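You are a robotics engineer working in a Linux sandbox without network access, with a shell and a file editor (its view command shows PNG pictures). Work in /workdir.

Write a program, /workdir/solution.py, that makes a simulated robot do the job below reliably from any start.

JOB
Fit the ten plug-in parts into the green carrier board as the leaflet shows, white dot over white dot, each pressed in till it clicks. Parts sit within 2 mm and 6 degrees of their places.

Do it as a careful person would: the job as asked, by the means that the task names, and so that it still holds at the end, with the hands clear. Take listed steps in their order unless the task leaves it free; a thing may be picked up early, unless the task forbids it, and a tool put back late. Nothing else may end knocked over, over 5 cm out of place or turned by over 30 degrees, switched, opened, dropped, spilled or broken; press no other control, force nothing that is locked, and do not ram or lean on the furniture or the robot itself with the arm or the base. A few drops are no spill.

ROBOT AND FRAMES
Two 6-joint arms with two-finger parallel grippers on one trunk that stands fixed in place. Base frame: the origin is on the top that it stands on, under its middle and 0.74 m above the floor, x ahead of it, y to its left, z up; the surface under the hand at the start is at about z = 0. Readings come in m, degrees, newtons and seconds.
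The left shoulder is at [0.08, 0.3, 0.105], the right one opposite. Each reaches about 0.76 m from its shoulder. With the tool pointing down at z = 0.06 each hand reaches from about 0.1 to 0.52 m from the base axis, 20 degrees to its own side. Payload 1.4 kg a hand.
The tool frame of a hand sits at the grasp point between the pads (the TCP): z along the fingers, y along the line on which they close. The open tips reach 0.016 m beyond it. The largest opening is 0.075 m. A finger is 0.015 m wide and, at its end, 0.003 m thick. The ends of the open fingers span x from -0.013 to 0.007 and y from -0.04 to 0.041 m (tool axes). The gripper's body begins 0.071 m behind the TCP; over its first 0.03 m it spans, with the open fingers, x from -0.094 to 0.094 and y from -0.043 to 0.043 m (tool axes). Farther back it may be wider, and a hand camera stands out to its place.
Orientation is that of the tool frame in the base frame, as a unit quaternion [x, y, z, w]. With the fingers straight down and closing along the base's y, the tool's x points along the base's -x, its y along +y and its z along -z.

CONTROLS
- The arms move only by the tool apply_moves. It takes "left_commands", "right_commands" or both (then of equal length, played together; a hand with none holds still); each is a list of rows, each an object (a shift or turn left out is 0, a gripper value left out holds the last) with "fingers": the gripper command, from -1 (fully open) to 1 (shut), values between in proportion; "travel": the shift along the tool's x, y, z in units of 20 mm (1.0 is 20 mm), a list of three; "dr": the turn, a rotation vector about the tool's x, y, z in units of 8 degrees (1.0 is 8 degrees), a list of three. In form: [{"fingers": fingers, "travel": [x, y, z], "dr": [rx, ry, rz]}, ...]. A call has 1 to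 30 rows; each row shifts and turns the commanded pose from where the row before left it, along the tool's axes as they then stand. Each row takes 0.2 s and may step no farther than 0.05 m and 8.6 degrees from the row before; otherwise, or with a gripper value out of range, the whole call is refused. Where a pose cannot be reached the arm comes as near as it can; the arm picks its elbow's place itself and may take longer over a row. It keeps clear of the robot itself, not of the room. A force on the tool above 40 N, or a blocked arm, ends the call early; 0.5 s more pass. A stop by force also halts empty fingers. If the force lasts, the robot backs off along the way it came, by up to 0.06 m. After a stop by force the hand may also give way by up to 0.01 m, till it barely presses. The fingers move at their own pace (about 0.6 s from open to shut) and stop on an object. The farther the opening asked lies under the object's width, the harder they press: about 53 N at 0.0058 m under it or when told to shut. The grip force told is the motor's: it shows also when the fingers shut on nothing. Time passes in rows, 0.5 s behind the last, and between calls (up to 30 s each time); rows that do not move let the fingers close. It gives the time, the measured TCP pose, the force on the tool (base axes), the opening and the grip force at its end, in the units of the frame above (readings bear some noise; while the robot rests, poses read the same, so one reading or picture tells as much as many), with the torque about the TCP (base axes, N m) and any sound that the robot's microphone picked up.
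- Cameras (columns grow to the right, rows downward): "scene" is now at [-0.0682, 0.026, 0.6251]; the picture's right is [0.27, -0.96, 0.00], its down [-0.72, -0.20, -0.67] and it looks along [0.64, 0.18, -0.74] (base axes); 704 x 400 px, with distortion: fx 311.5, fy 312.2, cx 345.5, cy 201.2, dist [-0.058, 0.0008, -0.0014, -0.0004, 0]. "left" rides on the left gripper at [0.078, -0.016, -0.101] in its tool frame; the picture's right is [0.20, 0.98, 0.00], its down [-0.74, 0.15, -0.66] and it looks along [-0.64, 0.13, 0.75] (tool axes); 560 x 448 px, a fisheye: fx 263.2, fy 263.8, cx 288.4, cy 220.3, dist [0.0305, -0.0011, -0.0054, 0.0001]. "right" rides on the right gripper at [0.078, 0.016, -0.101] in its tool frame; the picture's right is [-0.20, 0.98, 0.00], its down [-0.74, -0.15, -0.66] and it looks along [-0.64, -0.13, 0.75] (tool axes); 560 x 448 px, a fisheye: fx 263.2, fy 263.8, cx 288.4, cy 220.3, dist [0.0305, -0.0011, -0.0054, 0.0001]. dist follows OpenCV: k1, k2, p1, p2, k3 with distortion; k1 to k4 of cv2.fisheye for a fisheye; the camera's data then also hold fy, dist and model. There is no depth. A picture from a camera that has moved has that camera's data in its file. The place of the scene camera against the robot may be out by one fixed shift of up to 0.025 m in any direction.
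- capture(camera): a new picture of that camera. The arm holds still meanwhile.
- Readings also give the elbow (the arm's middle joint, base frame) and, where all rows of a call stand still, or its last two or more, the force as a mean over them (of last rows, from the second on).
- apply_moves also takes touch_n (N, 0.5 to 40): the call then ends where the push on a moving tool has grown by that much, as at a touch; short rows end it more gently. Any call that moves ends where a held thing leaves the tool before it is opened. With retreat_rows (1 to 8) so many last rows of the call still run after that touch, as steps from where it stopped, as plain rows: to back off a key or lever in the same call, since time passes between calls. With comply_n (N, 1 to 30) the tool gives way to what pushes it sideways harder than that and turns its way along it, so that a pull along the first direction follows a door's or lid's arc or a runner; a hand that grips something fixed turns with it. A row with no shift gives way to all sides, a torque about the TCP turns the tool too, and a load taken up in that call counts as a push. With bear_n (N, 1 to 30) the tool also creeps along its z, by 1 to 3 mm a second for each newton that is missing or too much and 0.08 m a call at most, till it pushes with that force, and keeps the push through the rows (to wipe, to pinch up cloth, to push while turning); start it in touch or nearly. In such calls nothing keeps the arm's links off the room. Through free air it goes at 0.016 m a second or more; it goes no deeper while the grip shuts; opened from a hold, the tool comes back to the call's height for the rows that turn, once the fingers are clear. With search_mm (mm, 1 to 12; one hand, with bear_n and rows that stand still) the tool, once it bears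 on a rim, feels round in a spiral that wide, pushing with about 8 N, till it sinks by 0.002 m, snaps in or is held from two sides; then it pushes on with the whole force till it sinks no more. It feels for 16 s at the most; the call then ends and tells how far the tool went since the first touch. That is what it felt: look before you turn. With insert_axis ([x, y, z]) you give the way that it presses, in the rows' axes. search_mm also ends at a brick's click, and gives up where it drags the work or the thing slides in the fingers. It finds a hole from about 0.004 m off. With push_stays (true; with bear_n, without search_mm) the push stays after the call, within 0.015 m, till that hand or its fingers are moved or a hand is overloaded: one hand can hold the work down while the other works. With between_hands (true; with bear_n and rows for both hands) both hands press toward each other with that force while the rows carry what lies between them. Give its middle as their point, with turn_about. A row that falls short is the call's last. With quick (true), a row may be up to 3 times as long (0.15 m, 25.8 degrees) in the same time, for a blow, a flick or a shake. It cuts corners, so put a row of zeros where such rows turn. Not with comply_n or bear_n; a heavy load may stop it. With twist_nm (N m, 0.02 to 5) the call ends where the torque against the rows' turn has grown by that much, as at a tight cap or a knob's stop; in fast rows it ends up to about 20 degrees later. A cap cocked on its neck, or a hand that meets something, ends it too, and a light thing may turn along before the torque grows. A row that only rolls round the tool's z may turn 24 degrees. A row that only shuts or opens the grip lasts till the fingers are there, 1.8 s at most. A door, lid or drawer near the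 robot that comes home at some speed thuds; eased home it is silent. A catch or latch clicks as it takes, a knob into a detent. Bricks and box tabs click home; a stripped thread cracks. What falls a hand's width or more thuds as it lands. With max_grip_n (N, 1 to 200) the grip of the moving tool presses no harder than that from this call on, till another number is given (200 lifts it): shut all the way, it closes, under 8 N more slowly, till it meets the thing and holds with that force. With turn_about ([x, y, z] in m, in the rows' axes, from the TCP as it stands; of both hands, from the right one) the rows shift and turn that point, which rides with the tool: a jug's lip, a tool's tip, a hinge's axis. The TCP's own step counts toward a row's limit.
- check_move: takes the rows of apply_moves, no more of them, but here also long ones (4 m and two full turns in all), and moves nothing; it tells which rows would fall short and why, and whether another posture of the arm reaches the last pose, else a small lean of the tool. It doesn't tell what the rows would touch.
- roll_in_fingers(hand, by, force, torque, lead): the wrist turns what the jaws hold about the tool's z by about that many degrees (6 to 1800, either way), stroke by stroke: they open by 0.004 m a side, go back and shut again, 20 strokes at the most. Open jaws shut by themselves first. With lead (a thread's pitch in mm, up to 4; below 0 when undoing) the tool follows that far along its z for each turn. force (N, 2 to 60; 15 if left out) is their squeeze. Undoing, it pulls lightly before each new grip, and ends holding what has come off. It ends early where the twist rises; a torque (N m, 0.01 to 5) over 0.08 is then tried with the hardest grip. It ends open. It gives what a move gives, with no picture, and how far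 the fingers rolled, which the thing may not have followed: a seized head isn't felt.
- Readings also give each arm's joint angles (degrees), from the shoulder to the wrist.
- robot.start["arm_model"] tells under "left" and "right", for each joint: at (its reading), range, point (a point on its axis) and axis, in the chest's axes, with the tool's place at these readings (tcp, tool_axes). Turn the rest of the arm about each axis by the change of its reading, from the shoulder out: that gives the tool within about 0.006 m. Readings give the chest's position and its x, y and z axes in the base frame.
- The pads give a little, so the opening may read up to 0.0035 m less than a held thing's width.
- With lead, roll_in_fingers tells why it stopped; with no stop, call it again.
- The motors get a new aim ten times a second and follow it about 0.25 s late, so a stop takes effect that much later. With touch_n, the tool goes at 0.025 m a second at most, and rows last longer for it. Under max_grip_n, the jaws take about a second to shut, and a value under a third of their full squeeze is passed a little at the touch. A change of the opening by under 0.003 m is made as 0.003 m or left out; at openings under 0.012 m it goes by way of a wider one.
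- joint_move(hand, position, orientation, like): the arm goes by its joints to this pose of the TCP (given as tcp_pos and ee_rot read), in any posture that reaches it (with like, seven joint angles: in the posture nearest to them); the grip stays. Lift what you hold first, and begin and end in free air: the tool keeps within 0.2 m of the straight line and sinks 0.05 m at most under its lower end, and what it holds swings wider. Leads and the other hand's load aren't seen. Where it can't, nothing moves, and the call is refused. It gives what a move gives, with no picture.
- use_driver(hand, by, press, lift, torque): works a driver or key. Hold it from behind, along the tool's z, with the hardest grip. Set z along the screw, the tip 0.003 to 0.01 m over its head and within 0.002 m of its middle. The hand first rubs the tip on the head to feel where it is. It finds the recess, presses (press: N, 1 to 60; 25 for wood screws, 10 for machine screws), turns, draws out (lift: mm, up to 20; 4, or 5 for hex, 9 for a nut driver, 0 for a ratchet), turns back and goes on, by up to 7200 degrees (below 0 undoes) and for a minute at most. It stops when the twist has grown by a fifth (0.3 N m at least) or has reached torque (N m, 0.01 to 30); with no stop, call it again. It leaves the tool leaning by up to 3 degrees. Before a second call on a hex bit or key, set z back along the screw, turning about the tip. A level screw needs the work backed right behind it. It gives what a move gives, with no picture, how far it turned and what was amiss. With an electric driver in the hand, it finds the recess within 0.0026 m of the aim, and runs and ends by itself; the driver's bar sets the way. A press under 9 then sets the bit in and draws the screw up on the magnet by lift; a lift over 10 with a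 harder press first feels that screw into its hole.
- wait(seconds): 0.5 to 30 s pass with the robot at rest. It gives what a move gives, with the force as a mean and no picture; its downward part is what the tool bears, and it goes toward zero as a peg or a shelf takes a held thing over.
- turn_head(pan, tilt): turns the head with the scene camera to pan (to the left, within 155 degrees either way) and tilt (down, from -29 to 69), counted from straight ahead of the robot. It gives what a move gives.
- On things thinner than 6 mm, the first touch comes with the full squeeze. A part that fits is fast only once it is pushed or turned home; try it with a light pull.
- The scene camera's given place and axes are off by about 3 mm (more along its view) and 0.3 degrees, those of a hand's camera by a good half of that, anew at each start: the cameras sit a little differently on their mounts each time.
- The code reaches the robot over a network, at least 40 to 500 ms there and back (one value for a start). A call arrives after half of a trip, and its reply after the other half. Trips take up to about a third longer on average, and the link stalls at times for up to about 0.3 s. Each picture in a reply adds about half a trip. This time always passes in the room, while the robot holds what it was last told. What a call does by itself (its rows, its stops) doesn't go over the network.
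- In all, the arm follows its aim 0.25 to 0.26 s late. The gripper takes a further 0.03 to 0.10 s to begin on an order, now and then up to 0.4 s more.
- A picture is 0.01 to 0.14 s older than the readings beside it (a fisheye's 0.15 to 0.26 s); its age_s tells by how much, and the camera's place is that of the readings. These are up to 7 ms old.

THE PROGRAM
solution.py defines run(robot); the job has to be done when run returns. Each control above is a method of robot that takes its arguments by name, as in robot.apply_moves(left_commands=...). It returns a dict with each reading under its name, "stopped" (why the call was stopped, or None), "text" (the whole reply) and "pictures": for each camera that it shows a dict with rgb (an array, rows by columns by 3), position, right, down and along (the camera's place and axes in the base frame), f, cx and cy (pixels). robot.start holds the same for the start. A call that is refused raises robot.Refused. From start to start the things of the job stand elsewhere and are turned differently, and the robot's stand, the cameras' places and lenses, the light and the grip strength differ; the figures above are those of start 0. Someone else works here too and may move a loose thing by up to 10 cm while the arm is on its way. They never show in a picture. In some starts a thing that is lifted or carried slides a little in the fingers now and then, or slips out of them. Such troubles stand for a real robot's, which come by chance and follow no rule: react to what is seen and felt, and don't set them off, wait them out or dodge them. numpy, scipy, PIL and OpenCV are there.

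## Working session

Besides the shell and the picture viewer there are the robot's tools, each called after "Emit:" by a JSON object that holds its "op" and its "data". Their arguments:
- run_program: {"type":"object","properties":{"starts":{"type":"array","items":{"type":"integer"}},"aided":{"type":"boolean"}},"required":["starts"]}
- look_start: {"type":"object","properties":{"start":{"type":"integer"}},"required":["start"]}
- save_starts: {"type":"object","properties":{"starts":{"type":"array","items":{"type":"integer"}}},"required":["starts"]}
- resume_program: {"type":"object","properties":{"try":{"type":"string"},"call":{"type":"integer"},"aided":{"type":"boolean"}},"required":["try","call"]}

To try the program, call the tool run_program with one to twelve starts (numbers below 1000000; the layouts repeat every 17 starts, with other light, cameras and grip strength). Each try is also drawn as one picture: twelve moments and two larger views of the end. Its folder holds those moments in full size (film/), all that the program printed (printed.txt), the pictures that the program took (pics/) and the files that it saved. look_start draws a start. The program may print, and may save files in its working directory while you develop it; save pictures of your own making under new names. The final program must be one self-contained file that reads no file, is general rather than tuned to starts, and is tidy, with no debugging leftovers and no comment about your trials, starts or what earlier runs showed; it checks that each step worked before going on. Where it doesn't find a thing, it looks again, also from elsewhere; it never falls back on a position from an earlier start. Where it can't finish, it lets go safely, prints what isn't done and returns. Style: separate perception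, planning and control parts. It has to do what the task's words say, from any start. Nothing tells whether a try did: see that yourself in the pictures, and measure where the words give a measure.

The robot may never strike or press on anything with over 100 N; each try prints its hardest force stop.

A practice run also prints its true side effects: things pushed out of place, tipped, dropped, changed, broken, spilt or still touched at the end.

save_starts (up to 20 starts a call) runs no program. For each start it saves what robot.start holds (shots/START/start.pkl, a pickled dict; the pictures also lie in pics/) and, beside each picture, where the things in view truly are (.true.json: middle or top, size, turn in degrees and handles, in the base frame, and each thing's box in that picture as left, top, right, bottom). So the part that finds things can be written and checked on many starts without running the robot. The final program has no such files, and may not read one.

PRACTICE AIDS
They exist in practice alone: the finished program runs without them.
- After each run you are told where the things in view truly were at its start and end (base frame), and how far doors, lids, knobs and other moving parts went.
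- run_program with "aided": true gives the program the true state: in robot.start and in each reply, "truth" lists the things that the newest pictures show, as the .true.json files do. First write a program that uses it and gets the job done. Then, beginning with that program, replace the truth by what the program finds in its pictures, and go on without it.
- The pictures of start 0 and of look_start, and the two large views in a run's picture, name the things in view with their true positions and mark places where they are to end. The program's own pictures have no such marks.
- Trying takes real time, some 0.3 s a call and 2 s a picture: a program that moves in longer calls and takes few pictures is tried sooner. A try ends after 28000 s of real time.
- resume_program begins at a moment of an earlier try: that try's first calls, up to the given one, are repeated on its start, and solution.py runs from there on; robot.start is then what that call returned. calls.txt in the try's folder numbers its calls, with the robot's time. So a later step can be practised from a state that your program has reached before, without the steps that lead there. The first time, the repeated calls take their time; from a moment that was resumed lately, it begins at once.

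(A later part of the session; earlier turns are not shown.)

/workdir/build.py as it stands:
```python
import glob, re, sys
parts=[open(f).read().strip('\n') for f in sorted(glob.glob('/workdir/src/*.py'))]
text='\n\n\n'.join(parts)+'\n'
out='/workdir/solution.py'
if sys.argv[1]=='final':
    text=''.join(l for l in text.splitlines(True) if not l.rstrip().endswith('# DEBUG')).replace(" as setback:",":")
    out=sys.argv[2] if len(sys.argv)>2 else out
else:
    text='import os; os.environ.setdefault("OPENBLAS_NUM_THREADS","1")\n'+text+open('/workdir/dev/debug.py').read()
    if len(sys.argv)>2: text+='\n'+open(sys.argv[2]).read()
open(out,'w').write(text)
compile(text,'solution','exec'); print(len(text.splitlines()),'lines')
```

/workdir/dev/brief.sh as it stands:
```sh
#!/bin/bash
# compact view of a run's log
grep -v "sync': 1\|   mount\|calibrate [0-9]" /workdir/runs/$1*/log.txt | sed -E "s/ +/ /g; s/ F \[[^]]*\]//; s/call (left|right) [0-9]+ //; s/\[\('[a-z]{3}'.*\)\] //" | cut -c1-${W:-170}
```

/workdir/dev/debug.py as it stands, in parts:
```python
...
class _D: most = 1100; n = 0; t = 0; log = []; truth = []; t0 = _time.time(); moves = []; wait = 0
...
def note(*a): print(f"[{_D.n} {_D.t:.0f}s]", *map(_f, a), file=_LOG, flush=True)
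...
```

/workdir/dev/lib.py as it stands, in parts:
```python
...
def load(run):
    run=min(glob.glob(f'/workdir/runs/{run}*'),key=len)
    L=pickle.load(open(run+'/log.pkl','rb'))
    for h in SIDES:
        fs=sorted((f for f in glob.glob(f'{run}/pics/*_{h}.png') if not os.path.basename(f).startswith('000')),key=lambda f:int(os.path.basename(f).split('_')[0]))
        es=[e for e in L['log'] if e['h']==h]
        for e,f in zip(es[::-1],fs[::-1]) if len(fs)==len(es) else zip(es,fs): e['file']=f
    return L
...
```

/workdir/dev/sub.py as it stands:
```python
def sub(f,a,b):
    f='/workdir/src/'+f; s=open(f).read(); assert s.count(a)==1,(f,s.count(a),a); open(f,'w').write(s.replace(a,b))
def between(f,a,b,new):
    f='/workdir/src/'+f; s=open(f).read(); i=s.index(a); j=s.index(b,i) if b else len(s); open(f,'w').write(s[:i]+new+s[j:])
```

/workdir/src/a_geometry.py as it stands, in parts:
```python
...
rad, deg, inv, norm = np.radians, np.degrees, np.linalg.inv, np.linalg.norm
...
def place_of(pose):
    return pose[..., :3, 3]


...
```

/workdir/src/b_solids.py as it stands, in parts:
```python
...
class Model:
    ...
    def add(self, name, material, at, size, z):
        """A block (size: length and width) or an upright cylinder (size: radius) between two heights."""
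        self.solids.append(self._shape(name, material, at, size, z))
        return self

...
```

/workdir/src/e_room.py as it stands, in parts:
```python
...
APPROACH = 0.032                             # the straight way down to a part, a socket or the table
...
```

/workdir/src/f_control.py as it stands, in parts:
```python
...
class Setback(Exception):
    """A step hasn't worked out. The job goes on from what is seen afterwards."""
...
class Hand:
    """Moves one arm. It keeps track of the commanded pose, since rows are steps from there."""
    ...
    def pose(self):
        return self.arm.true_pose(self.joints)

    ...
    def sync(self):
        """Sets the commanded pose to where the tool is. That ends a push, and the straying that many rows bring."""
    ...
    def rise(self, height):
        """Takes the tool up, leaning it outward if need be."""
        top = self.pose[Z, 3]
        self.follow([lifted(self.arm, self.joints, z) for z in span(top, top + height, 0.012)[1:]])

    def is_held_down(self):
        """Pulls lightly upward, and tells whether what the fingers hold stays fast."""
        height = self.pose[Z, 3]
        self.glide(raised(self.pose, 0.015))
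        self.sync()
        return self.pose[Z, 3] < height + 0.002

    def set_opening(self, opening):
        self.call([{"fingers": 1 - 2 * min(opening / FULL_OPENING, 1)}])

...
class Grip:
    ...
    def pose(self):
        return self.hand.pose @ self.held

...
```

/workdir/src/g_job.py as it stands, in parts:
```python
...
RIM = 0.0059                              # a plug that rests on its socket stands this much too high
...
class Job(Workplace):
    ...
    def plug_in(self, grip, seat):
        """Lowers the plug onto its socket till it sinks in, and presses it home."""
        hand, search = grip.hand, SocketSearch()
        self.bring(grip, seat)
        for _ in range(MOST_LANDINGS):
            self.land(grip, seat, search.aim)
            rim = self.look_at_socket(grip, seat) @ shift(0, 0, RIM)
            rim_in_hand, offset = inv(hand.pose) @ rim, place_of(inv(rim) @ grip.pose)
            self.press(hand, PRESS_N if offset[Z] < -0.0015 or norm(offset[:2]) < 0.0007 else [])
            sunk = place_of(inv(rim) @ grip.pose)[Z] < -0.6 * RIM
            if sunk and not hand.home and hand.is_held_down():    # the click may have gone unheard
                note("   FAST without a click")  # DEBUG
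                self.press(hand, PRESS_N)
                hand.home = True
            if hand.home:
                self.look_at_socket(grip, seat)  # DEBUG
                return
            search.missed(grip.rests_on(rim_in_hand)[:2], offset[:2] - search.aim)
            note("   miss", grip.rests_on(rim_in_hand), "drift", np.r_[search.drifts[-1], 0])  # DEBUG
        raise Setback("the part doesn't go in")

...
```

```bash
cd /workdir; sed -i 's/\.home\b/.plugged/g' src/f_control.py src/g_job.py; cat > dev/x_deaf.py <<'E'
def _listen(self, reply):
    for sound in re.findall("snap|click|pop", " ".join(re.findall("heard:.*", reply["text"]))):
        if sound == 'pop': self.plugged = False
    return reply
Hand.listen = _listen
E
python build.py dev dev/x_deaf.py
```

```text
2561 lines
```

Emit:
{"op": "run_program", "data": {"starts": [187,197], "aided": true}}

```text
start 187: the program ran to its end; ended at 1140 s after 815 calls; force stops 0; side effects: none; picture: runs/040_start187/film.png
truly, at the start (base frame, m): motor driver module middle [0.454, 0.183, 0.011], turned 81.0 degrees; motor driver module middle [0.312, 0.427, 0.011], turned -140.0 degrees; motor driver module middle [0.205, -0.064, 0.011], turned 59.0 degrees; regulator module middle [0.136, 0.222, 0.01], turned 90.0 degrees; processor module middle [0.298, 0.009, 0.007], turned 168.0 degrees; motion sensor module middle [0.09, 0.462, 0.009], turned 8.0 degrees; radio module middle [0.188, 0.226, 0.01], turned -91.0 degrees; power relay middle [0.156, 0.295, 0.009], turned 177.0 degrees; fuse cartridge middle [0.359, 0.343, 0.005], turned 67.0 degrees; round buzzer middle [0.46, 0.044, 0.009], turned -158.0 degrees; leaflet middle [0.599, 0.219, 0.133], turned -93.0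 degrees
truly, at the end (base frame, m): motor driver module middle [0.361, 0.262, 0.028], turned -89.0 degrees; motor driver module middle [0.361, 0.216, 0.028], turned -90.0 degrees; motor driver module middle [0.361, 0.17, 0.028], turned -90.0 degrees; regulator module middle [0.361, 0.121, 0.028], turned -90.0 degrees; processor module middle [0.315, 0.248, 0.025], turned -90.0 degrees; motion sensor module middle [0.315, 0.182, 0.027], turned -90.0 degrees; radio module middle [0.315, 0.126, 0.028], turned -90.0 degrees; power relay middle [0.271, 0.248, 0.03], turned 90.0 degrees; fuse cartridge middle [0.271, 0.19, 0.028], turned 90.0 degrees; round buzzer middle [0.271, 0.132, 0.026], turned -5.0 degrees
All ten parts are fitted.
{'SETBACK': 2, ' miss ': 20, '40 N': 2}
real 536 waiting 419 cpu 118 MB 309 calls 815 sim 1139.8

start 197: the program ran to its end; ended at 1076 s after 586 calls; force stops 2, the hardest at 40 N; side effects: none; picture: runs/040_start197/film.png
truly, at the start (base frame, m): motor driver module middle [0.181, 0.077, 0.011], turned -55.0 degrees; motor driver module middle [0.303, 0.172, 0.011], turned -66.0 degrees; motor driver module middle [0.45, -0.176, 0.011], turned 142.0 degrees; regulator module middle [0.37, 0.18, 0.01], turned -175.0 degrees; processor module middle [0.299, -0.372, 0.007], turned -59.0 degrees; motion sensor module middle [0.438, -0.031, 0.009], turned -177.0 degrees; radio module middle [0.297, -0.206, 0.01], turned -143.0 degrees; power relay middle [0.379, -0.225, 0.009], turned -36.0 degrees; fuse cartridge middle [0.076, 0.141, 0.005], turned 16.0 degrees; round buzzer middle [0.096, -0.025, 0.009], turned -5.0 degrees; leaflet middle [0.608, 0.029, 0.133], turned -91.0 degrees
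truly, at the end (base frame, m): motor driver module middle [0.361, 0.016, 0.028], turned -90.0 degrees; motor driver module middle [0.361, 0.062, 0.028], turned -90.0 degrees; motor driver module middle [0.361, -0.03, 0.028], turned -90.0 degrees; regulator module middle [0.361, -0.079, 0.028], turned -90.0 degrees; processor module middle [0.315, 0.048, 0.025], turned -90.0 degrees; motion sensor module middle [0.315, -0.018, 0.027], turned -90.0 degrees; radio module middle [0.315, -0.074, 0.028], turned -90.0 degrees; power relay middle [0.271, 0.048, 0.03], turned -90.0 degrees; fuse cartridge middle [0.271, -0.01, 0.028], turned -90.0 degrees; round buzzer middle [0.271, -0.068, 0.026], turned 54.0 degrees
All ten parts are fitted.
{' miss ': 4, '40 N': 2}
real 450 waiting 334 cpu 117 MB 319 calls 586 sim 1075.9
```

```bash
cd /workdir; for r in 040_start187 040_start197; do echo == $r; grep "=====\|FAST\|snap\|pop\| miss \|SETBACK" runs/$r/log.txt | sed -E "s/ +/ /g; s/call (left|right) [0-9]+ //; s/ w [0-9.]+//; s/ [0-9]+s\]/]/" | cut -c1-90 | grep -v "=====" | tr '\n' ';' | sed -E 's/F \[[^]]*\]//g; s/drift \[[^]]*\]//g' | cut -c1-3000; echo; done
```

```text
== 040_start187
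[52] miss [-1.9 -0.9 0. ] ;[62] {'bear_n': 20} [361.8 261. 45.9]  heard: snap;[66] FAST without a click;[103] {'bear_n': 20} [362.1 214.2 45.1]  heard: snap;[107] FAST without a click;[144] miss [ 1.7 -0.3 0. ] ;[155] {'bear_n': 20} [363.2 170.9 45.2]  heard: snap;[159] FAST without a click;[212] {'bear_n': 30} [362. 118.3 32.5]  heard: snap;[214] {} [363.9 117.9 49.5]  heard: pop;[215] miss [-3.4 -0.6 0. ] ;[231] miss [4.9 2. 0. ] ;[246] {'bear_n': 20} [363.7 117.7 35.1]  heard: snap;[248] {'sync': 1} [363.2 118.2 36.8]  heard: pop;[250] miss [-3.4 -0.3 0. ] ;[266] miss [4.9 0.6 0. ] ;[274] {'bear_n': 20} [363.8 117.6 35.2]  heard: snap;[278] FAST without a click;[290] SETBACK the part isn't where it was seen;[317] {'bear_n': 20} [315.8 246. 37.5]  heard: snap;[321] FAST without a click;[361] {'bear_n': 20} [319.1 178.9 45.3]  heard: snap;[365] FAST without a click;[402] {'bear_n': 20} [317.6 122.4 35.8]  heard: snap;[406] FAST without a click;[448] miss [1.3 3.2 0. ] ;[464] miss [-2.5 -3.3 0. ] ;[476] miss [1.3 3.2 0. ] ;[492] miss [-1.6 -3.6 0. ] ;[506] miss [1.5 3.1 0. ] ;[520] miss [-1.6 -3.2 0. ] ;[533] miss [1.3 3.2 0. ] ;[542] SETBACK the part doesn't go in;[569] {'bear_n': 20} [274.7 126.9 42.6]  heard: snap;[573] FAST without a click;[632] miss [-0.4 -1.8 0. ] ;[644] {'bear_n': 20} [273. 244.4 44.8]  heard: snap;[647] {} [273.9 244.6 58.7]  heard: pop;[648] miss [-0.7 3.4 0. ] ;[658] miss [ 0.7 -4.5 0. ] ;[665] {} [272.1 245.3 45.9]  heard: snap;[671] {} [275.6 244.4 60.6]  heard: pop;[672] miss [-1. 3.7 0. ] ;[688] miss [ 0.6 -5. 0. ] ;[697] {'bear_n': 20} [272.9 244.5 44.6]  heard: snap;[701] FAST without a click;[775] {'bear_n': 20} [273.1 186. 45.1]  heard: snap;[778] {} [276.3 185.1 61.7]  heard: pop;[779] miss [-0.3 3.2 0. ] ;[789] miss [-0.9 -4.5 0. ] ;[801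] {'bear_n': 20} [273.2 186.7 45.2]  heard: snap;[805] FAST without a click;

== 040_start197
[80] miss [-2.8 -0.8 0. ] ;[91] miss [-1.7 0.5 0. ] ;[100] {'bear_n': 12} [359.5 60. 46.7]  heard: snap;[106] FAST without a click;[143] {'bear_n': 30} [358.9 13.9 47. ]  heard: snap | stopped in row 8 (;[146] FAST without a click;[181] {'bear_n': 20} [359.6 -30.1 48. ]  heard: snap;[185] FAST without a click;[244] {'bear_n': 20} [359.9 -80.4 37. ]  heard: snap;[248] FAST without a click;[308] {'bear_n': 20} [313.3 43.9 35.1]  heard: snap;[312] FAST without a click;[350] {'bear_n': 20} [314.2 -18.1 47.2]  heard: snap;[354] FAST without a click;[386] {'bear_n': 20} [313.8 -75.2 38.8]  heard: snap | stopped in row 7 ;[390] FAST without a click;[419] {'bear_n': 20} [269.6 -68.3 43.9]  heard: snap;[423] FAST without a click;[478] {'bear_n': 12} [271.3 45.8 45.5]  heard: snap;[484] FAST without a click;[546] {'bear_n': 30} [267.2 -10.6 39.5]  heard: snap;[548] {} [269.8 -12.9 58.9]  heard: pop;[549] miss [-3.7 -1. 0. ] ;[563] miss [3.5 1.4 0. ] ;[572] {'bear_n': 20} [268.6 -12.2 42. ]  heard: snap;[576] FAST without a click;
```

```bash
cd /workdir; W=150 dev/brief.sh 040_start187 | awk -F'[][ ]' '$2>=410 && $2<=575' | grep -v "LANDED" | head -64; python - <<'E'
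import pickle
L=pickle.load(open('/workdir/runs/040_start187/log.pkl','rb'))['log']
for e in L:
    if 425<=e['n']<=575 and e.get('truth'):
        t=[t for t in e['truth'] if 'buzzer' in t['name']]
        if t: print(e['n'],e['tag'],t[0]['centre'],t[0]['tilt'],t[0]['yaw'], end=' | ')
E
```

```text
[410 595s] socket b 0.82 [-0.5 0.9 -1. ] same (0.68, 0, 1) OFF [0.6, 0.6, -1.3, 1.8, 1.2, 0.0]
[417 609s] seen exactly buzzer 0.95 [463.9 44.9 0. ] y150.7 whole | vs truth [ 4. 1. -0.] yaw 9 tilt 0/0
[417 609s] ===== 9 buzzer [463.9 44.9 8.6]
[417 609s] plan left 31.0 w 17.50 pitch 0 cant 0 final
[423 624s] seen exactly buzzer 0.95 [463.3 42. 0. ] y-2.8 whole | vs truth [ 3. -2. -0.] yaw 5 tilt 0/0
[423 624s] plan left 31.0 w 17.50 pitch 0 cant 0 final
[430 632s] grasped w 16.40 N 53.20 off [ 0. -1.7 -2.6 0.2 0.1 0.1]
[432 633s] in hand p 0.81 [-0.7 0.2 -0.4] | vs truth [ 3. -1. -2.] yaw 6 tilt 0/1
[438 645s] MOVED? (0.31, -1, 1) [(-0.1, 0.79, 3379), (-0.2, 0.8, 3378), (-0.1, 0.79, 3378), (-5.0, 0.51, 4460), (-0.1, 0.79, 3376)]
[438 645s] socket b 0.89 [ 0.1 0.8 -0.5] p 0.79 [0.1 0.1 0. ] OFF [0.8, 0.4, 18.2, 0.0, -0.4, -0.1]
[442 651s] {'bear_n': 12} [273.8 128.2 40.5] w 16.40 
[443 651s] socket b 0.86 [ 0.8 1. -1.6] same (0.63, 0, 0) OFF [0.1, -0.5, -0.7, 1.6, -1.3, 0.0]
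[444 654s] {'bear_n': 20} [273.7 128.3 39.7] w 16.40 
[445 656s] {'bear_n': 30} [271.9 129. 37.7] w 16.40 
[448 659s] miss [1.3 3.2 0. ] drift [ 0.1 -0.5 0. ]
[451 660s] socket b 0.89 [ 0.9 0.7 -0.6] same (0.62, 0, 0) OFF [0.2, -0.4, 16.9, 0.2, -0.6, -0.3]
[462 672s] {'bear_n': 12} [277.3 125.7 45.3] w 16.40 
[463 672s] socket b 0.87 [ 0.6 0.9 -1.7] same (0.56, 0, 0) OFF [-1.6, -0.5, 10.8, 1.3, -1.1, 0.3]
[464 674s] miss [-2.5 -3.3 0. ] drift [-1.5 -0.8 0. ]
[467 676s] socket b 0.89 [ 0.9 0.4 -0.4] same (0.56, 0, 0) OFF [-0.5, -1.6, 17.6, -0.2, -0.0, -0.4]
[472 682s] {'bear_n': 12} [274.1 128.5 40.5] w 16.40 
[473 682s] socket b 0.87 [ 0.4 1.1 -1.7] same (0.61, 0, 0) OFF [0.4, 0.5, 1.1, 1.9, -1.5, 0.1]
[474 686s] {'bear_n': 20} [273.7 127.7 39.9] w 16.40 
[475 688s] {'bear_n': 30} [272.2 128.9 37.7] w 16.40 
[476 689s] miss [1.3 3.2 0. ] drift [-0. 0.1 0. ]
[479 691s] socket b 0.89 [ 0.6 0.6 -0.4] same (0.62, 0, 0) OFF [0.4, -0.2, 17.7, 0.1, -0.5, -0.3]
[490 702s] {'bear_n': 12} [277.7 126.9 45.2] w 16.40 
[491 702s] socket b 0.88 [ 0.5 1.1 -1.8] same (0.57, 0, 0) OFF [-0.6, -0.9, 10.6, 0.8, -0.6, -0.2]
[492 704s] miss [-1.6 -3.6 0. ] drift [-1. -1.2 0. ]
[495 706s] socket b 0.89 [ 0.4 1. -0.5] same (0.63, 0, 0) OFF [0.5, -0.5, 17.7, -0.1, -0.4, 0.1]
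[500 713s] {'bear_n': 12} [273.8 128.3 40.4] w 16.40 
[501 713s] socket b 0.87 [ 0.9 1. -1.7] same (0.61, 0, 0) OFF [0.6, 0.4, 1.1, 1.6, -1.3, -0.3]
[502 716s] {'bear_n': 20} [273.6 128. 39.8] w 16.40 
[503 718s] {'bear_n': 30} [271.9 128.9 37.8] w 16.40 
[506 721s] miss [1.5 3.1 0. ] drift [ 0.1 -0.1 0. ]
[509 723s] socket b 0.89 [ 1.4 0.8 -0.3] same (0.59, 0, 0) OFF [0.0, 0.3, 17.8, 0.0, -0.3, -0.3]
[518 733s] {'bear_n': 12} [277.3 126.3 45.1] w 16.40 
[519 733s] socket b 0.88 [ 0.8 0.9 -1.9] same (0.54, 0, 0) OFF [-0.7, -0.4, 10.8, 1.5, -1.1, -0.2]
[520 735s] miss [-1.6 -3.2 0. ] drift [-1.1 -0.9 0. ]
[523 737s] socket b 0.88 [ 0.7 0.4 -0.6] same (0.6, 0, 0) OFF [-1.1, -2.0, 18.5, -0.4, -0.2, 0.0]
[527 742s] {'bear_n': 12} [273.7 128.1 40.3] w 16.40 
[528 742s] socket b 0.87 [ 1. 0.8 -1.8] same (0.62, 0, 0) OFF [0.4, 0.5, 1.0, 2.0, -1.3, -0.2]
[529 746s] {'bear_n': 20} [273.4 127.8 39.9] w 16.40 
[530 748s] {'bear_n': 30} [271.8 128.7 37.8] w 16.40 
[533 751s] miss [1.3 3.2 0. ] drift [-0.1 0. 0. ]
[533 751s] trouble: the part doesn't go in
[537 756s] MOVED? (0.47, 0, 0) [(0.4, 0.43, 4032), (0.2, 0.47, 3985), (0.6, 0.4, 4086), (-7.2, 0.62, 5290), (0.7, 0.36, 4094)]
[537 756s] in hand p 0.47 [-0.2 0. -0.1] | vs truth [-0. -3. 6.] yaw 5 tilt 2/1
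[542 761s] SETBACK the part doesn't go in
[542 761s] ===== 9 buzzer [200. 40. 8.9]
[542 761s] plan left 0.0 w 17.50 pitch -1 cant -2 final
[547 768s] seen exactly buzzer 0.93 [202.7 38. 0. ] y94.9 whole | vs truth [ 2. -5. -0.] yaw 10 tilt 0/0
[547 768s] plan left 0.0 w 17.50 pitch 0 cant 0 final
[552 774s] grasped w 16.40 N 52.90 off [ 1.7 0.4 0.1 -0. 0.1 0.1]
[554 775s] in hand p 0.81 [-0.6 -0.1 -0.3] | vs truth [ 2. -4. 1.] yaw 5 tilt 0/0
[559 782s] MOVED? (0.31, 0, 1) [(-0.2, 0.79, 3537), (-0.2, 0.8, 3510), (-0.1, 0.77, 3572), (-4.9, 0.55, 4460), (-0.1, 0.77, 3589)]
[559 782s] socket b 0.89 [ 0.1 0.8 -0.4] p 0.80 [ 0.2 -0. 0.1] OFF [-0.3, 0.6, 18.5, 0.2, -0.3, -0.3]
[567 791s] {'bear_n': 12} [274.7 127.6 44.1] w 16.40 
[568 791s] socket b 0.87 [ 0.9 0.6 -1.6] same (0.59, 0, 0) OFF [0.1, 0.1, -0.0, 2.3, -0.3, 0.1]
[569 794s] {'bear_n': 20} [274.7 126.9 42.6] w 16.40 heard: snap
[570 796s] {'bear_n': 30} [272.9 127.7 40.6] w 16.40 
[573 799s] FAST without a click
[574 802s] {'bear_n': 20} [274.6 127. 42.9] w 16.40 
[575 804s] {'bear_n': 30} [273. 128.1 40.6] w 16.40 
432 held [0.463, 0.042, 0.043] 1 -156.0 | 438 socket [0.27, 0.133, 0.046] 1 -66.0 | 443 socket [0.271, 0.132, 0.027] 1 -66.0 | 451 socket [0.274, 0.131, 0.038] 1 -66.0 | 463 socket [0.274, 0.129, 0.032] 1 -65.0 | 467 socket [0.273, 0.131, 0.044] 1 -66.0 | 473 socket [0.271, 0.132, 0.027] 2 -65.0 | 479 socket [0.274, 0.131, 0.039] 1 -66.0 | 491 socket [0.275, 0.13, 0.032] 0 -66.0 | 495 socket [0.271, 0.132, 0.044] 1 -65.0 | 501 socket [0.271, 0.132, 0.027] 1 -66.0 | 509 socket [0.274, 0.131, 0.039] 1 -66.0 | 519 socket [0.274, 0.13, 0.032] 1 -65.0 | 523 socket [0.273, 0.131, 0.045] 1 -65.0 | 528 socket [0.271, 0.132, 0.027] 1 -65.0 | 537 held [0.201, 0.043, 0.036] 1 -65.0 | 542 view [0.201, 0.043, 0.009] 0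 -65.0 | 547 look [0.201, 0.043, 0.009] 0 -65.0 | 554 held [0.201, 0.042, 0.039] 0 -65.0 | 559 socket [0.27, 0.132, 0.046] 1 -5.0 | 568 socket [0.271, 0.132, 0.027] 1 -5.0 | 
```

```bash
cd /workdir/dev; grep -n "^APPROACH" ../src/*.py; python - <<'E'
from sub import *
sub('g_job.py','''            sunk = place_of(inv(rim) @ grip.pose)[Z] < -0.6 * RIM
            if sunk and not hand.plugged and hand.is_held_down():    # the click may have gone unheard
                note("   FAST without a click")  # DEBUG
''','''            if not hand.plugged and place_of(inv(rim) @ grip.pose)[Z] < -0.6 * RIM:
                if hand.pull(APPROACH) > 0.002:
                    raise Setback("the plug sinks in, but doesn't click as it is held")
                note("   FAST without a click")  # DEBUG
''')
sub('g_job.py','''                hand.plugged = True
''','''                hand.plugged = True    # what stays fast against that pull is home, though its click went unheard
''')
between('f_control.py','    def is_held_down(self):','    def set_opening','''    def pull(self, height):
        """Tries to take the tool up by a height, and tells how far it has come."""
        before = self.pose[Z, 3]
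        self.rise(height)
        self.sync()
        return self.pose[Z, 3] - before

''')
E
cat > x_deaf.py <<'E'
def _listen(self, reply):
    for sound in re.findall("snap|click|pop", " ".join(re.findall("heard:.*", reply["text"]))):
        place = len(_D.job.world.seated)
        if sound != 'pop' and place not in _D.deaf: _D.deaf.add(place); continue
        self.plugged = sound != 'pop'
    return reply
_D.deaf = set(); _D.most = 1600
Hand.listen = _listen
E
cd ..; python build.py dev dev/x_deaf.py; sed -n '/def plug_in/,/def land/p' src/g_job.py
```

```text
../src/e_room.py:7:APPROACH = 0.032                             # the straight way down to a part, a socket or the table
2565 lines
    def plug_in(self, grip, seat):
        """Lowers the plug onto its socket till it sinks in, and presses it home."""
        hand, search = grip.hand, SocketSearch()
        self.bring(grip, seat)
        for _ in range(MOST_LANDINGS):
            self.land(grip, seat, search.aim)
            rim = self.look_at_socket(grip, seat) @ shift(0, 0, RIM)
            rim_in_hand, offset = inv(hand.pose) @ rim, place_of(inv(rim) @ grip.pose)
            self.press(hand, PRESS_N if offset[Z] < -0.0015 or norm(offset[:2]) < 0.0007 else [])
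            if not hand.plugged and place_of(inv(rim) @ grip.pose)[Z] < -0.6 * RIM:
                if hand.pull(APPROACH) > 0.002:
                    raise Setback("the plug sinks in, but doesn't click as it is held")
                note("   FAST without a click")  # DEBUG
                self.press(hand, PRESS_N)
                hand.plugged = True    # what stays fast against that pull is home, though its click went unheard
            if hand.plugged:
                self.look_at_socket(grip, seat)  # DEBUG
                return
            search.missed(grip.rests_on(rim_in_hand)[:2], offset[:2] - search.aim)
            note("   miss", grip.rests_on(rim_in_hand), "drift", np.r_[search.drifts[-1], 0])  # DEBUG
        raise Setback("the part doesn't go in")

    def press(self, hand, forces):
        """Presses ever harder till the plug clicks, and ends the push."""
        for force in forces:
            if not hand.plugged:
                with suppress(Setback):
                    hand.bear(force, 8)
        hand.sync()

    def land(self, grip, seat, offset):
```

Emit:
{"op": "run_program", "data": {"starts": [188,198], "aided": true}}

```text
start 188: the program ran to its end; ended at 1879 s after 1348 calls; force stops 0; side effects: none; picture: runs/041_start188/film.png
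truly, at the start (base frame, m): motor driver module middle [0.328, 0.174, 0.011], turned 88.0 degrees; motor driver module middle [0.148, 0.246, 0.011], turned -128.0 degrees; motor driver module middle [0.281, -0.234, 0.011], turned -136.0 degrees; regulator module middle [0.08, -0.028, 0.01], turned -45.0 degrees; processor module middle [0.342, -0.29, 0.007], turned 20.0 degrees; motion sensor module middle [0.375, -0.139, 0.009], turned -56.0 degrees; radio module middle [0.413, -0.021, 0.01], turned 116.0 degrees; power relay middle [0.364, -0.206, 0.009], turned 20.0 degrees; fuse cartridge middle [0.397, 0.037, 0.005], turned 106.0 degrees; round buzzer middle [0.203, -0.193, 0.009], turned -145.0 degrees; leaflet middle [0.551, 0.002, 0.133], turned -88.0 degrees
truly, at the end (base frame, m): motor driver module middle [0.311, 0.062, 0.028], turned -89.0 degrees; motor driver module middle [0.311, -0.03, 0.028], turned -90.0 degrees; motor driver module middle [0.311, 0.016, 0.028], turned -90.0 degrees; regulator module middle [0.311, -0.079, 0.028], turned -90.0 degrees; processor module middle [0.265, 0.048, 0.025], turned -90.0 degrees; motion sensor module middle [0.265, -0.018, 0.027], turned -90.0 degrees; radio module middle [0.31, -0.188, 0.01], turned 120.0 degrees; power relay middle [0.221, 0.048, 0.03], turned 90.0 degrees; fuse cartridge middle [0.221, -0.01, 0.028], turned 89.0 degrees; round buzzer middle [0.221, -0.068, 0.026], turned -175.0 degrees
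Not fitted: radio
{'SETBACK': 9, 'left the tool': 3, ' miss ': 2}
real 850 waiting 627 cpu 223 MB 323 calls 1348 sim 1878.8

start 198: the program ran to its end; ended at 1811 s after 1067 calls; force stops 1, the hardest at 40 N; side effects: none; picture: runs/041_start198/film.png
truly, at the start (base frame, m): motor driver module middle [0.16, 0.248, 0.011], turned 167.0 degrees; motor driver module middle [0.359, -0.07, 0.011], turned 149.0 degrees; regulator module middle [0.106, 0.19, 0.01], turned -162.0 degrees; processor module middle [0.274, -0.131, 0.007], turned 21.0 degrees; motion sensor module middle [0.258, 0.297, 0.009], turned -131.0 degrees; radio module middle [0.135, -0.16, 0.01], turned 26.0 degrees; power relay middle [0.368, 0.274, 0.009], turned -78.0 degrees; fuse cartridge middle [0.4, 0.342, 0.005], turned -34.0 degrees; round buzzer middle [0.353, -0.167, 0.009], turned -136.0 degrees; leaflet middle [0.529, 0.057, 0.133], turned -95.0 degrees
truly, at the end (base frame, m): motor driver module middle [0.311, 0.162, 0.028], turned -90.0 degrees; motor driver module middle [0.311, 0.116, 0.028], turned -90.0 degrees; motor driver module middle [0.311, 0.07, 0.028], turned -90.0 degrees; regulator module middle [0.311, 0.021, 0.028], turned -90.0 degrees; processor module middle [0.265, 0.148, 0.025], turned -90.0 degrees; motion sensor module middle [0.265, 0.082, 0.027], turned -90.0 degrees; radio module middle [0.265, 0.026, 0.028], turned -90.0 degrees; power relay middle [0.221, 0.148, 0.03], turned -90.0 degrees; fuse cartridge middle [0.221, 0.09, 0.028], turned -91.0 degrees; round buzzer middle [0.221, 0.032, 0.026], turned -161.0 degrees
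All ten parts are fitted.
{'SETBACK': 11, ' miss ': 14, '40 N': 1}
real 714 waiting 585 cpu 131 MB 323 calls 1067 sim 1810.4
```

```bash
cd /workdir; for r in runs/041*; do echo == $r; grep "=====\|FAST\|snap\|pop\| miss \|SETBACK" $r/log.txt | sed -E "s/ +/ /g; s/call (left|right) [0-9]+ //; s/ w [0-9.]+//; s/ [0-9]+s\]/]/; s/\} \[[^]]*\]/}/; s/'bear_n': //; s/heard: //; s/the plug sinks in.*/sinks/" | grep -v "=====" | sed -E 's/F \[[^]]*\]//g; s/miss.*/miss/g' | cut -c1-60 | tr '\n' ';' | cut -c1-3000; echo; done
```

```text
== runs/041_start188
[52] miss;[63] {20}  snap;[66] {}  pop;[76] SETBACK sinks;[108] miss;[122] {12}  snap;[170] {20}  snap;[173] {}  pop;[183] SETBACK sinks;[213] {12}  snap;[271] {12}  snap;[276] {}  pop;[286] SETBACK sinks;[314] {12}  snap;[367] {20}  snap;[370] {}  pop;[380] SETBACK sinks;[406] {20}  snap;[461] {12}  snap;[467] FAST without a click;[506] {20}  snap;[509] {}  pop;[519] SETBACK sinks;[552] {20}  snap;[626] {20}  snap;[629] {}  pop;[639] SETBACK sinks;[857] {20}  snap;[911] {12}  snap;[916] {}  pop;[926] SETBACK sinks;[954] {20}  snap;[1022] SETBACK stopped in row 23 (left hand): the held thing;[1079] {20}  snap;[1082] {}  pop;[1092] SETBACK sinks;[1118] {20}  snap;

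== runs/041_start198
[55] {20}  snap;[58] {}  pop;[68] SETBACK sinks;[96] miss;[109] miss;[119] {30}  snap | stopped in row 8 (left hand): the force o;[151] SETBACK the part isn't where it was seen;[189] {20}  snap;[192] {}  pop;[202] SETBACK sinks;[227] {12}  snap;[263] {12}  snap;[268] {}  pop;[278] SETBACK sinks;[300] {12}  snap;[358] {20}  snap;[361] {}  pop;[371] SETBACK sinks;[405] {20}  snap;[459] miss;[473] {30}  snap;[475] {}  pop;[485] SETBACK sinks;[512] miss;[523] {20}  snap;[552] {20}  snap;[555] {}  pop;[565] SETBACK sinks;[591] miss;[599] miss;[609] {20}  snap;[645] miss;[656] {20}  snap;[659] {}  pop;[669] SETBACK sinks;[704] {20}  snap;[734] {20}  snap;[736] miss;[752] miss;[768] miss;[786] miss;[787] {}  pop;[797] miss;[809] miss;[820] miss;[829] SETBACK the part doesn't go in;[858] {20}  snap;[915] {20}  snap;[918] {}  pop;[928] SETBACK sinks;[953] {20}  snap;[1014] {20}  snap;[1017] {}  pop;[1027] SETBACK sinks;[1058] {30}  snap;
```

```bash
cd /workdir; W=200 dev/brief.sh 041_start188 | awk -F'[][ ]' '$2>=626 && $2<=835' | cut -c1-200 | head -90
```

```text
[626 961s] {'bear_n': 20} [264.2 -73.1 37.1] w 18.90 heard: snap
[627 963s] {'bear_n': 30} [263. -74.8 34.8] w 18.90 
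[629 965s] {} [266.3 -71.6 71.5] w 18.90 heard: pop
[630 966s] trouble: the plug sinks in, but doesn't click as it is held
[634 971s] in hand same (0.71, 0, 0) | vs truth [-0. -1. -2.] yaw 1 tilt 1/1
[639 976s] SETBACK the plug sinks in, but doesn't click as it is held
[639 976s] ===== 6 radio [ 281.4 -198.5 9.8]
[639 976s] plan right 6.0 w 20.00 pitch 1 cant 0 [ 281.4 -198.5 0. ] y120.0 up [0. 0. 1.]
[645 989s] seen exactly radio 0.83 [ 284. -197.6 0. ] y-90.4 whole | vs truth [ 1. -1. -0.] yaw 1 tilt 0/0
[645 989s] plan right 6.0 w 20.00 pitch 0 cant 0 [ 284. -197.6 0. ] y120.0 up [0. 0. 1.]
[652 997s] grasped w 18.60 N 57.60 off [ 0. -1.7 1.5 0.4 -0. -0.1]
[654 999s] in hand p 0.77 [-0.4 -0. -0.3] | vs truth [ 0. -1. -1.] yaw -0 tilt 0/2
[658 1011s] in hand same (0.71, 0, 0) | vs truth [ 0. -0. -1.] yaw 1 tilt 0/1
[663 1017s] ===== 6 radio [ 284. -197.6 9.6]
[663 1017s] plan right 6.0 w 20.00 pitch 0 cant 0 [ 284. -197.6 0. ] y120.0 up [0. 0. 1.]
[667 1020s] seen exactly radio 0.87 [ 284.9 -199. 0. ] y119.2 whole | vs truth [-0. -1. -0.] yaw -1 tilt 0/0
[667 1020s] seen fuse -1.27 [ 284.7 -196.7 0. ] y105.0 whole | vs truth [-112. -234. 5.] yaw -1 tilt 0/90
[667 1020s] plan right 6.0 w 20.00 pitch 0 cant 0 [ 284.9 -199. 0. ] y120.0 up [0. 0. 1.]
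[672 1027s] grasped w 18.90 N 58.40 off [-0.1 0.1 -1.1 0. -0.1 0.1]
[674 1028s] in hand p 0.66 [-0.4 -0.1 -0.2] | vs truth [ 0. -1. -1.] yaw 0 tilt 0/1
[676 1030s] in hand same (0.91, 0, 0) | vs truth [ 0. -1. -1.] yaw -0 tilt 0/0
[681 1035s] ===== 6 radio [ 284.9 -199. 9.6]
[681 1035s] plan right 6.0 w 20.00 pitch 0 cant 0 [ 284.9 -199. 0. ] y120.0 up [0. 0. 1.]
[685 1039s] seen exactly radio 0.86 [ 286.5 -197.3 0. ] y119.6 whole | vs truth [ 1. -0. -0.] yaw -0 tilt 0/0
[685 1039s] plan right 6.0 w 20.00 pitch 0 cant 0 [ 286.5 -197.3 0. ] y120.0 up [0. 0. 1.]
[690 1045s] grasped w 18.60 N 58.30 off [-0.6 0.6 0.8 -0.1 -0. -0.4]
[692 1046s] in hand p 0.70 [ 0.4 -0.1 0.2] | vs truth [-0. -1. -1.] yaw 0 tilt 0/0
[694 1048s] in hand same (0.92, 0, 0) | vs truth [ 0. -0. -1.] yaw 0 tilt 0/0
[699 1054s] ===== 6 radio [ 286.5 -197.3 9.6]
[699 1054s] plan right 6.0 w 20.00 pitch 0 cant 0 [ 286.5 -197.3 0. ] y120.0 up [0. 0. 1.]
[703 1057s] seen exactly radio 0.87 [ 287.3 -196.8 0. ] y119.7 whole | vs truth [ 0. -1. -0.] yaw -0 tilt 0/0
[703 1057s] seen fuse -1.44 [ 286.8 -194.8 0. ] y105.0 whole | vs truth [-110. -232. 5.] yaw -1 tilt 0/90
[703 1057s] plan right 6.0 w 20.00 pitch 0 cant 0 [ 287.3 -196.8 0. ] y120.0 up [0. 0. 1.]
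[708 1064s] grasped w 18.90 N 57.90 off [-0.3 0.3 -0.6 -0.1 -0.1 -0.2]
[710 1065s] in hand p 0.66 [ 0.5 -0.1 0.3] | vs truth [ 1. -1. -1.] yaw -1 tilt 0/1
[712 1067s] in hand same (0.93, 0, 0) | vs truth [-1. -0. -1.] yaw 0 tilt 0/1
[717 1072s] ===== 6 radio [ 287.3 -196.8 9.6]
[717 1072s] plan right 6.0 w 20.00 pitch 0 cant 0 [ 287.3 -196.8 0. ] y120.0 up [0. 0. 1.]
[721 1076s] seen exactly radio 0.86 [ 288. -196.5 0. ] y119.9 whole | vs truth [ 0. -0. -0.] yaw -0 tilt 0/0
[721 1076s] plan right 6.0 w 20.00 pitch 0 cant 0 [ 288. -196.5 0. ] y120.0 up [0. 0. 1.]
[726 1082s] grasped w 18.90 N 57.50 off [-0.1 1. -1.3 -0. -0.1 0.3]
[728 1083s] in hand p 0.66 [ 0.4 -0.1 0.3] | vs truth [ 0. -0. -0.] yaw 0 tilt 0/1
[730 1084s] in hand same (0.93, 0, 0) | vs truth [-1. 0. -1.] yaw 1 tilt 0/0
[735 1090s] ===== 6 radio [ 288. -196.5 9.6]
[735 1090s] plan right 6.0 w 20.00 pitch 0 cant 0 [ 288. -196.5 0. ] y120.0 up [0. 0. 1.]
[739 1094s] seen exactly radio 0.87 [ 290.4 -195.4 0. ] y119.3 whole | vs truth [ 0. -0. -0.] yaw -1 tilt 0/0
[739 1094s] seen fuse -1.71 [ 289.8 -193.4 0. ] y105.0 whole | vs truth [-107. -230. 5.] yaw -1 tilt 0/90
[739 1094s] plan right 6.0 w 20.00 pitch 0 cant 0 [ 290.4 -195.4 0. ] y120.0 up [0. 0. 1.]
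[744 1100s] grasped w 18.90 N 57.80 off [-0.3 -0.4 -1.4 0.1 -0.2 -0.3]
[746 1102s] in hand p 0.63 [ 0.2 -0.2 0.1] | vs truth [ 0. -0. -0.] yaw -1 tilt 0/0
[748 1103s] in hand same (0.93, 0, 0) | vs truth [ 0. -0. 0.] yaw -0 tilt 0/0
[753 1108s] ===== 6 radio [ 290.4 -195.4 9.6]
[753 1108s] plan right 6.0 w 20.00 pitch 0 cant 0 [ 290.4 -195.4 0. ] y120.0 up [0. 0. 1.]
[757 1112s] seen exactly radio 0.86 [ 290.4 -194.7 0. ] y120.1 whole | vs truth [-1. 0. -0.] yaw 0 tilt 0/0
[757 1112s] plan right 6.0 w 20.00 pitch 0 cant 0 [ 290.4 -194.7 0. ] y120.0 up [0. 0. 1.]
[764 1120s] grasped w 18.90 N 57.90 off [-0.5 -0.2 -0.1 -0.1 -0.3 -0.1]
[766 1122s] in hand p 0.70 [ 1.2 -0.2 0.7] | vs truth [-0. -0. -2.] yaw -0 tilt 0/0
[768 1123s] in hand same (0.9, 0, 0) | vs truth [-0. 0. -2.] yaw -0 tilt 0/0
[773 1128s] ===== 6 radio [ 290.4 -194.7 9.6]
[773 1128s] plan right 6.0 w 20.00 pitch 0 cant 0 [ 290.4 -194.7 0. ] y120.0 up [0. 0. 1.]
[777 1132s] seen exactly radio 0.86 [ 292.9 -195. 0. ] y119.6 whole | vs truth [ 1. -2. -0.] yaw -0 tilt 0/0
[777 1132s] plan right 6.0 w 20.00 pitch 0 cant 0 [ 292.9 -195. 0. ] y120.0 up [0. 0. 1.]
[783 1139s] grasped w 18.90 N 58.10 off [ 0.4 0.5 -0.4 0.1 -0. 0.1]
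[785 1140s] in hand p 0.64 [-0.9 -0.1 -0.6] | vs truth [ 1. -1. -0.] yaw -0 tilt 0/1
[787 1141s] in hand same (0.92, 0, 0) | vs truth [ 1. -0. -0.] yaw -0 tilt 0/1
[792 1147s] ===== 6 radio [ 292.9 -195. 9.6]
[792 1147s] plan right 6.0 w 20.00 pitch 0 cant 0 [ 292.9 -195. 0. ] y120.0 up [0. 0. 1.]
[796 1150s] seen exactly radio 0.88 [ 293. -195. 0.] y119.3 whole | vs truth [-0. -1. -0.] yaw -1 tilt 0/0
[796 1150s] seen fuse -1.29 [ 293.3 -192.8 0. ] y105.0 whole | vs truth [-104. -230. 5.] yaw -1 tilt 0/90
[796 1150s] plan right 6.0 w 20.00 pitch 0 cant 0 [ 293. -195. 0.] y120.0 up [0. 0. 1.]
[801 1156s] grasped w 18.90 N 58.20 off [ 1. 1.1 -1.1 0.1 0.3 -0.1]
[803 1158s] in hand p 0.63 [-0.3 -0. -0.2] | vs truth [-1. -1. -1.] yaw 0 tilt 0/1
[805 1159s] in hand same (0.92, 0, 0) | vs truth [-0. -0. -1.] yaw 1 tilt 1/1
[810 1165s] ===== 6 radio [ 293. -195. 9.6]
[810 1165s] plan right 6.0 w 20.00 pitch 0 cant 0 [ 293. -195. 0.] y120.0 up [0. 0. 1.]
[814 1168s] seen exactly radio 0.86 [ 293.7 -195.3 0. ] y119.7 whole | vs truth [-0. -0. -0.] yaw -0 tilt 0/0
[814 1168s] seen fuse -1.32 [ 294.1 -193.2 0. ] y105.0 whole | vs truth [-103. -230. 5.] yaw -1 tilt 0/90
[814 1168s] plan right 6.0 w 20.00 pitch 0 cant 0 [ 293.7 -195.3 0. ] y120.0 up [0. 0. 1.]
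[821 1176s] grasped w 18.90 N 57.90 off [ 0.6 1. -1.5 0.3 0.1 -0. ]
[823 1178s] in hand p 0.66 [-0.1 -0.2 -0.1] | vs truth [-1. -0. -1.] yaw -0 tilt 0/1
[825 1179s] in hand same (0.93, 0, 0) | vs truth [-0. -1. -1.] yaw 0 tilt 0/1
[830 1185s] ===== 9 buzzer [ 201. -191.2 8.5]
[830 1185s] plan right 1.0 w 17.50 pitch 0 cant 0 final
[835 1190s] seen exactly buzzer 0.96 [ 202.5 -192.9 0. ] y0.2 whole | vs truth [-0. 0. -0.] yaw -5 tilt 0/0
[835 1190s] seen fuse -8.37 [ 292.2 -196.8 0. ] y30.0 whole | vs truth [-105. -234. 5.] yaw -76 tilt 0/90
[835 1190s] plan right 1.0 w 17.50 pitch 0 cant 0 final
```

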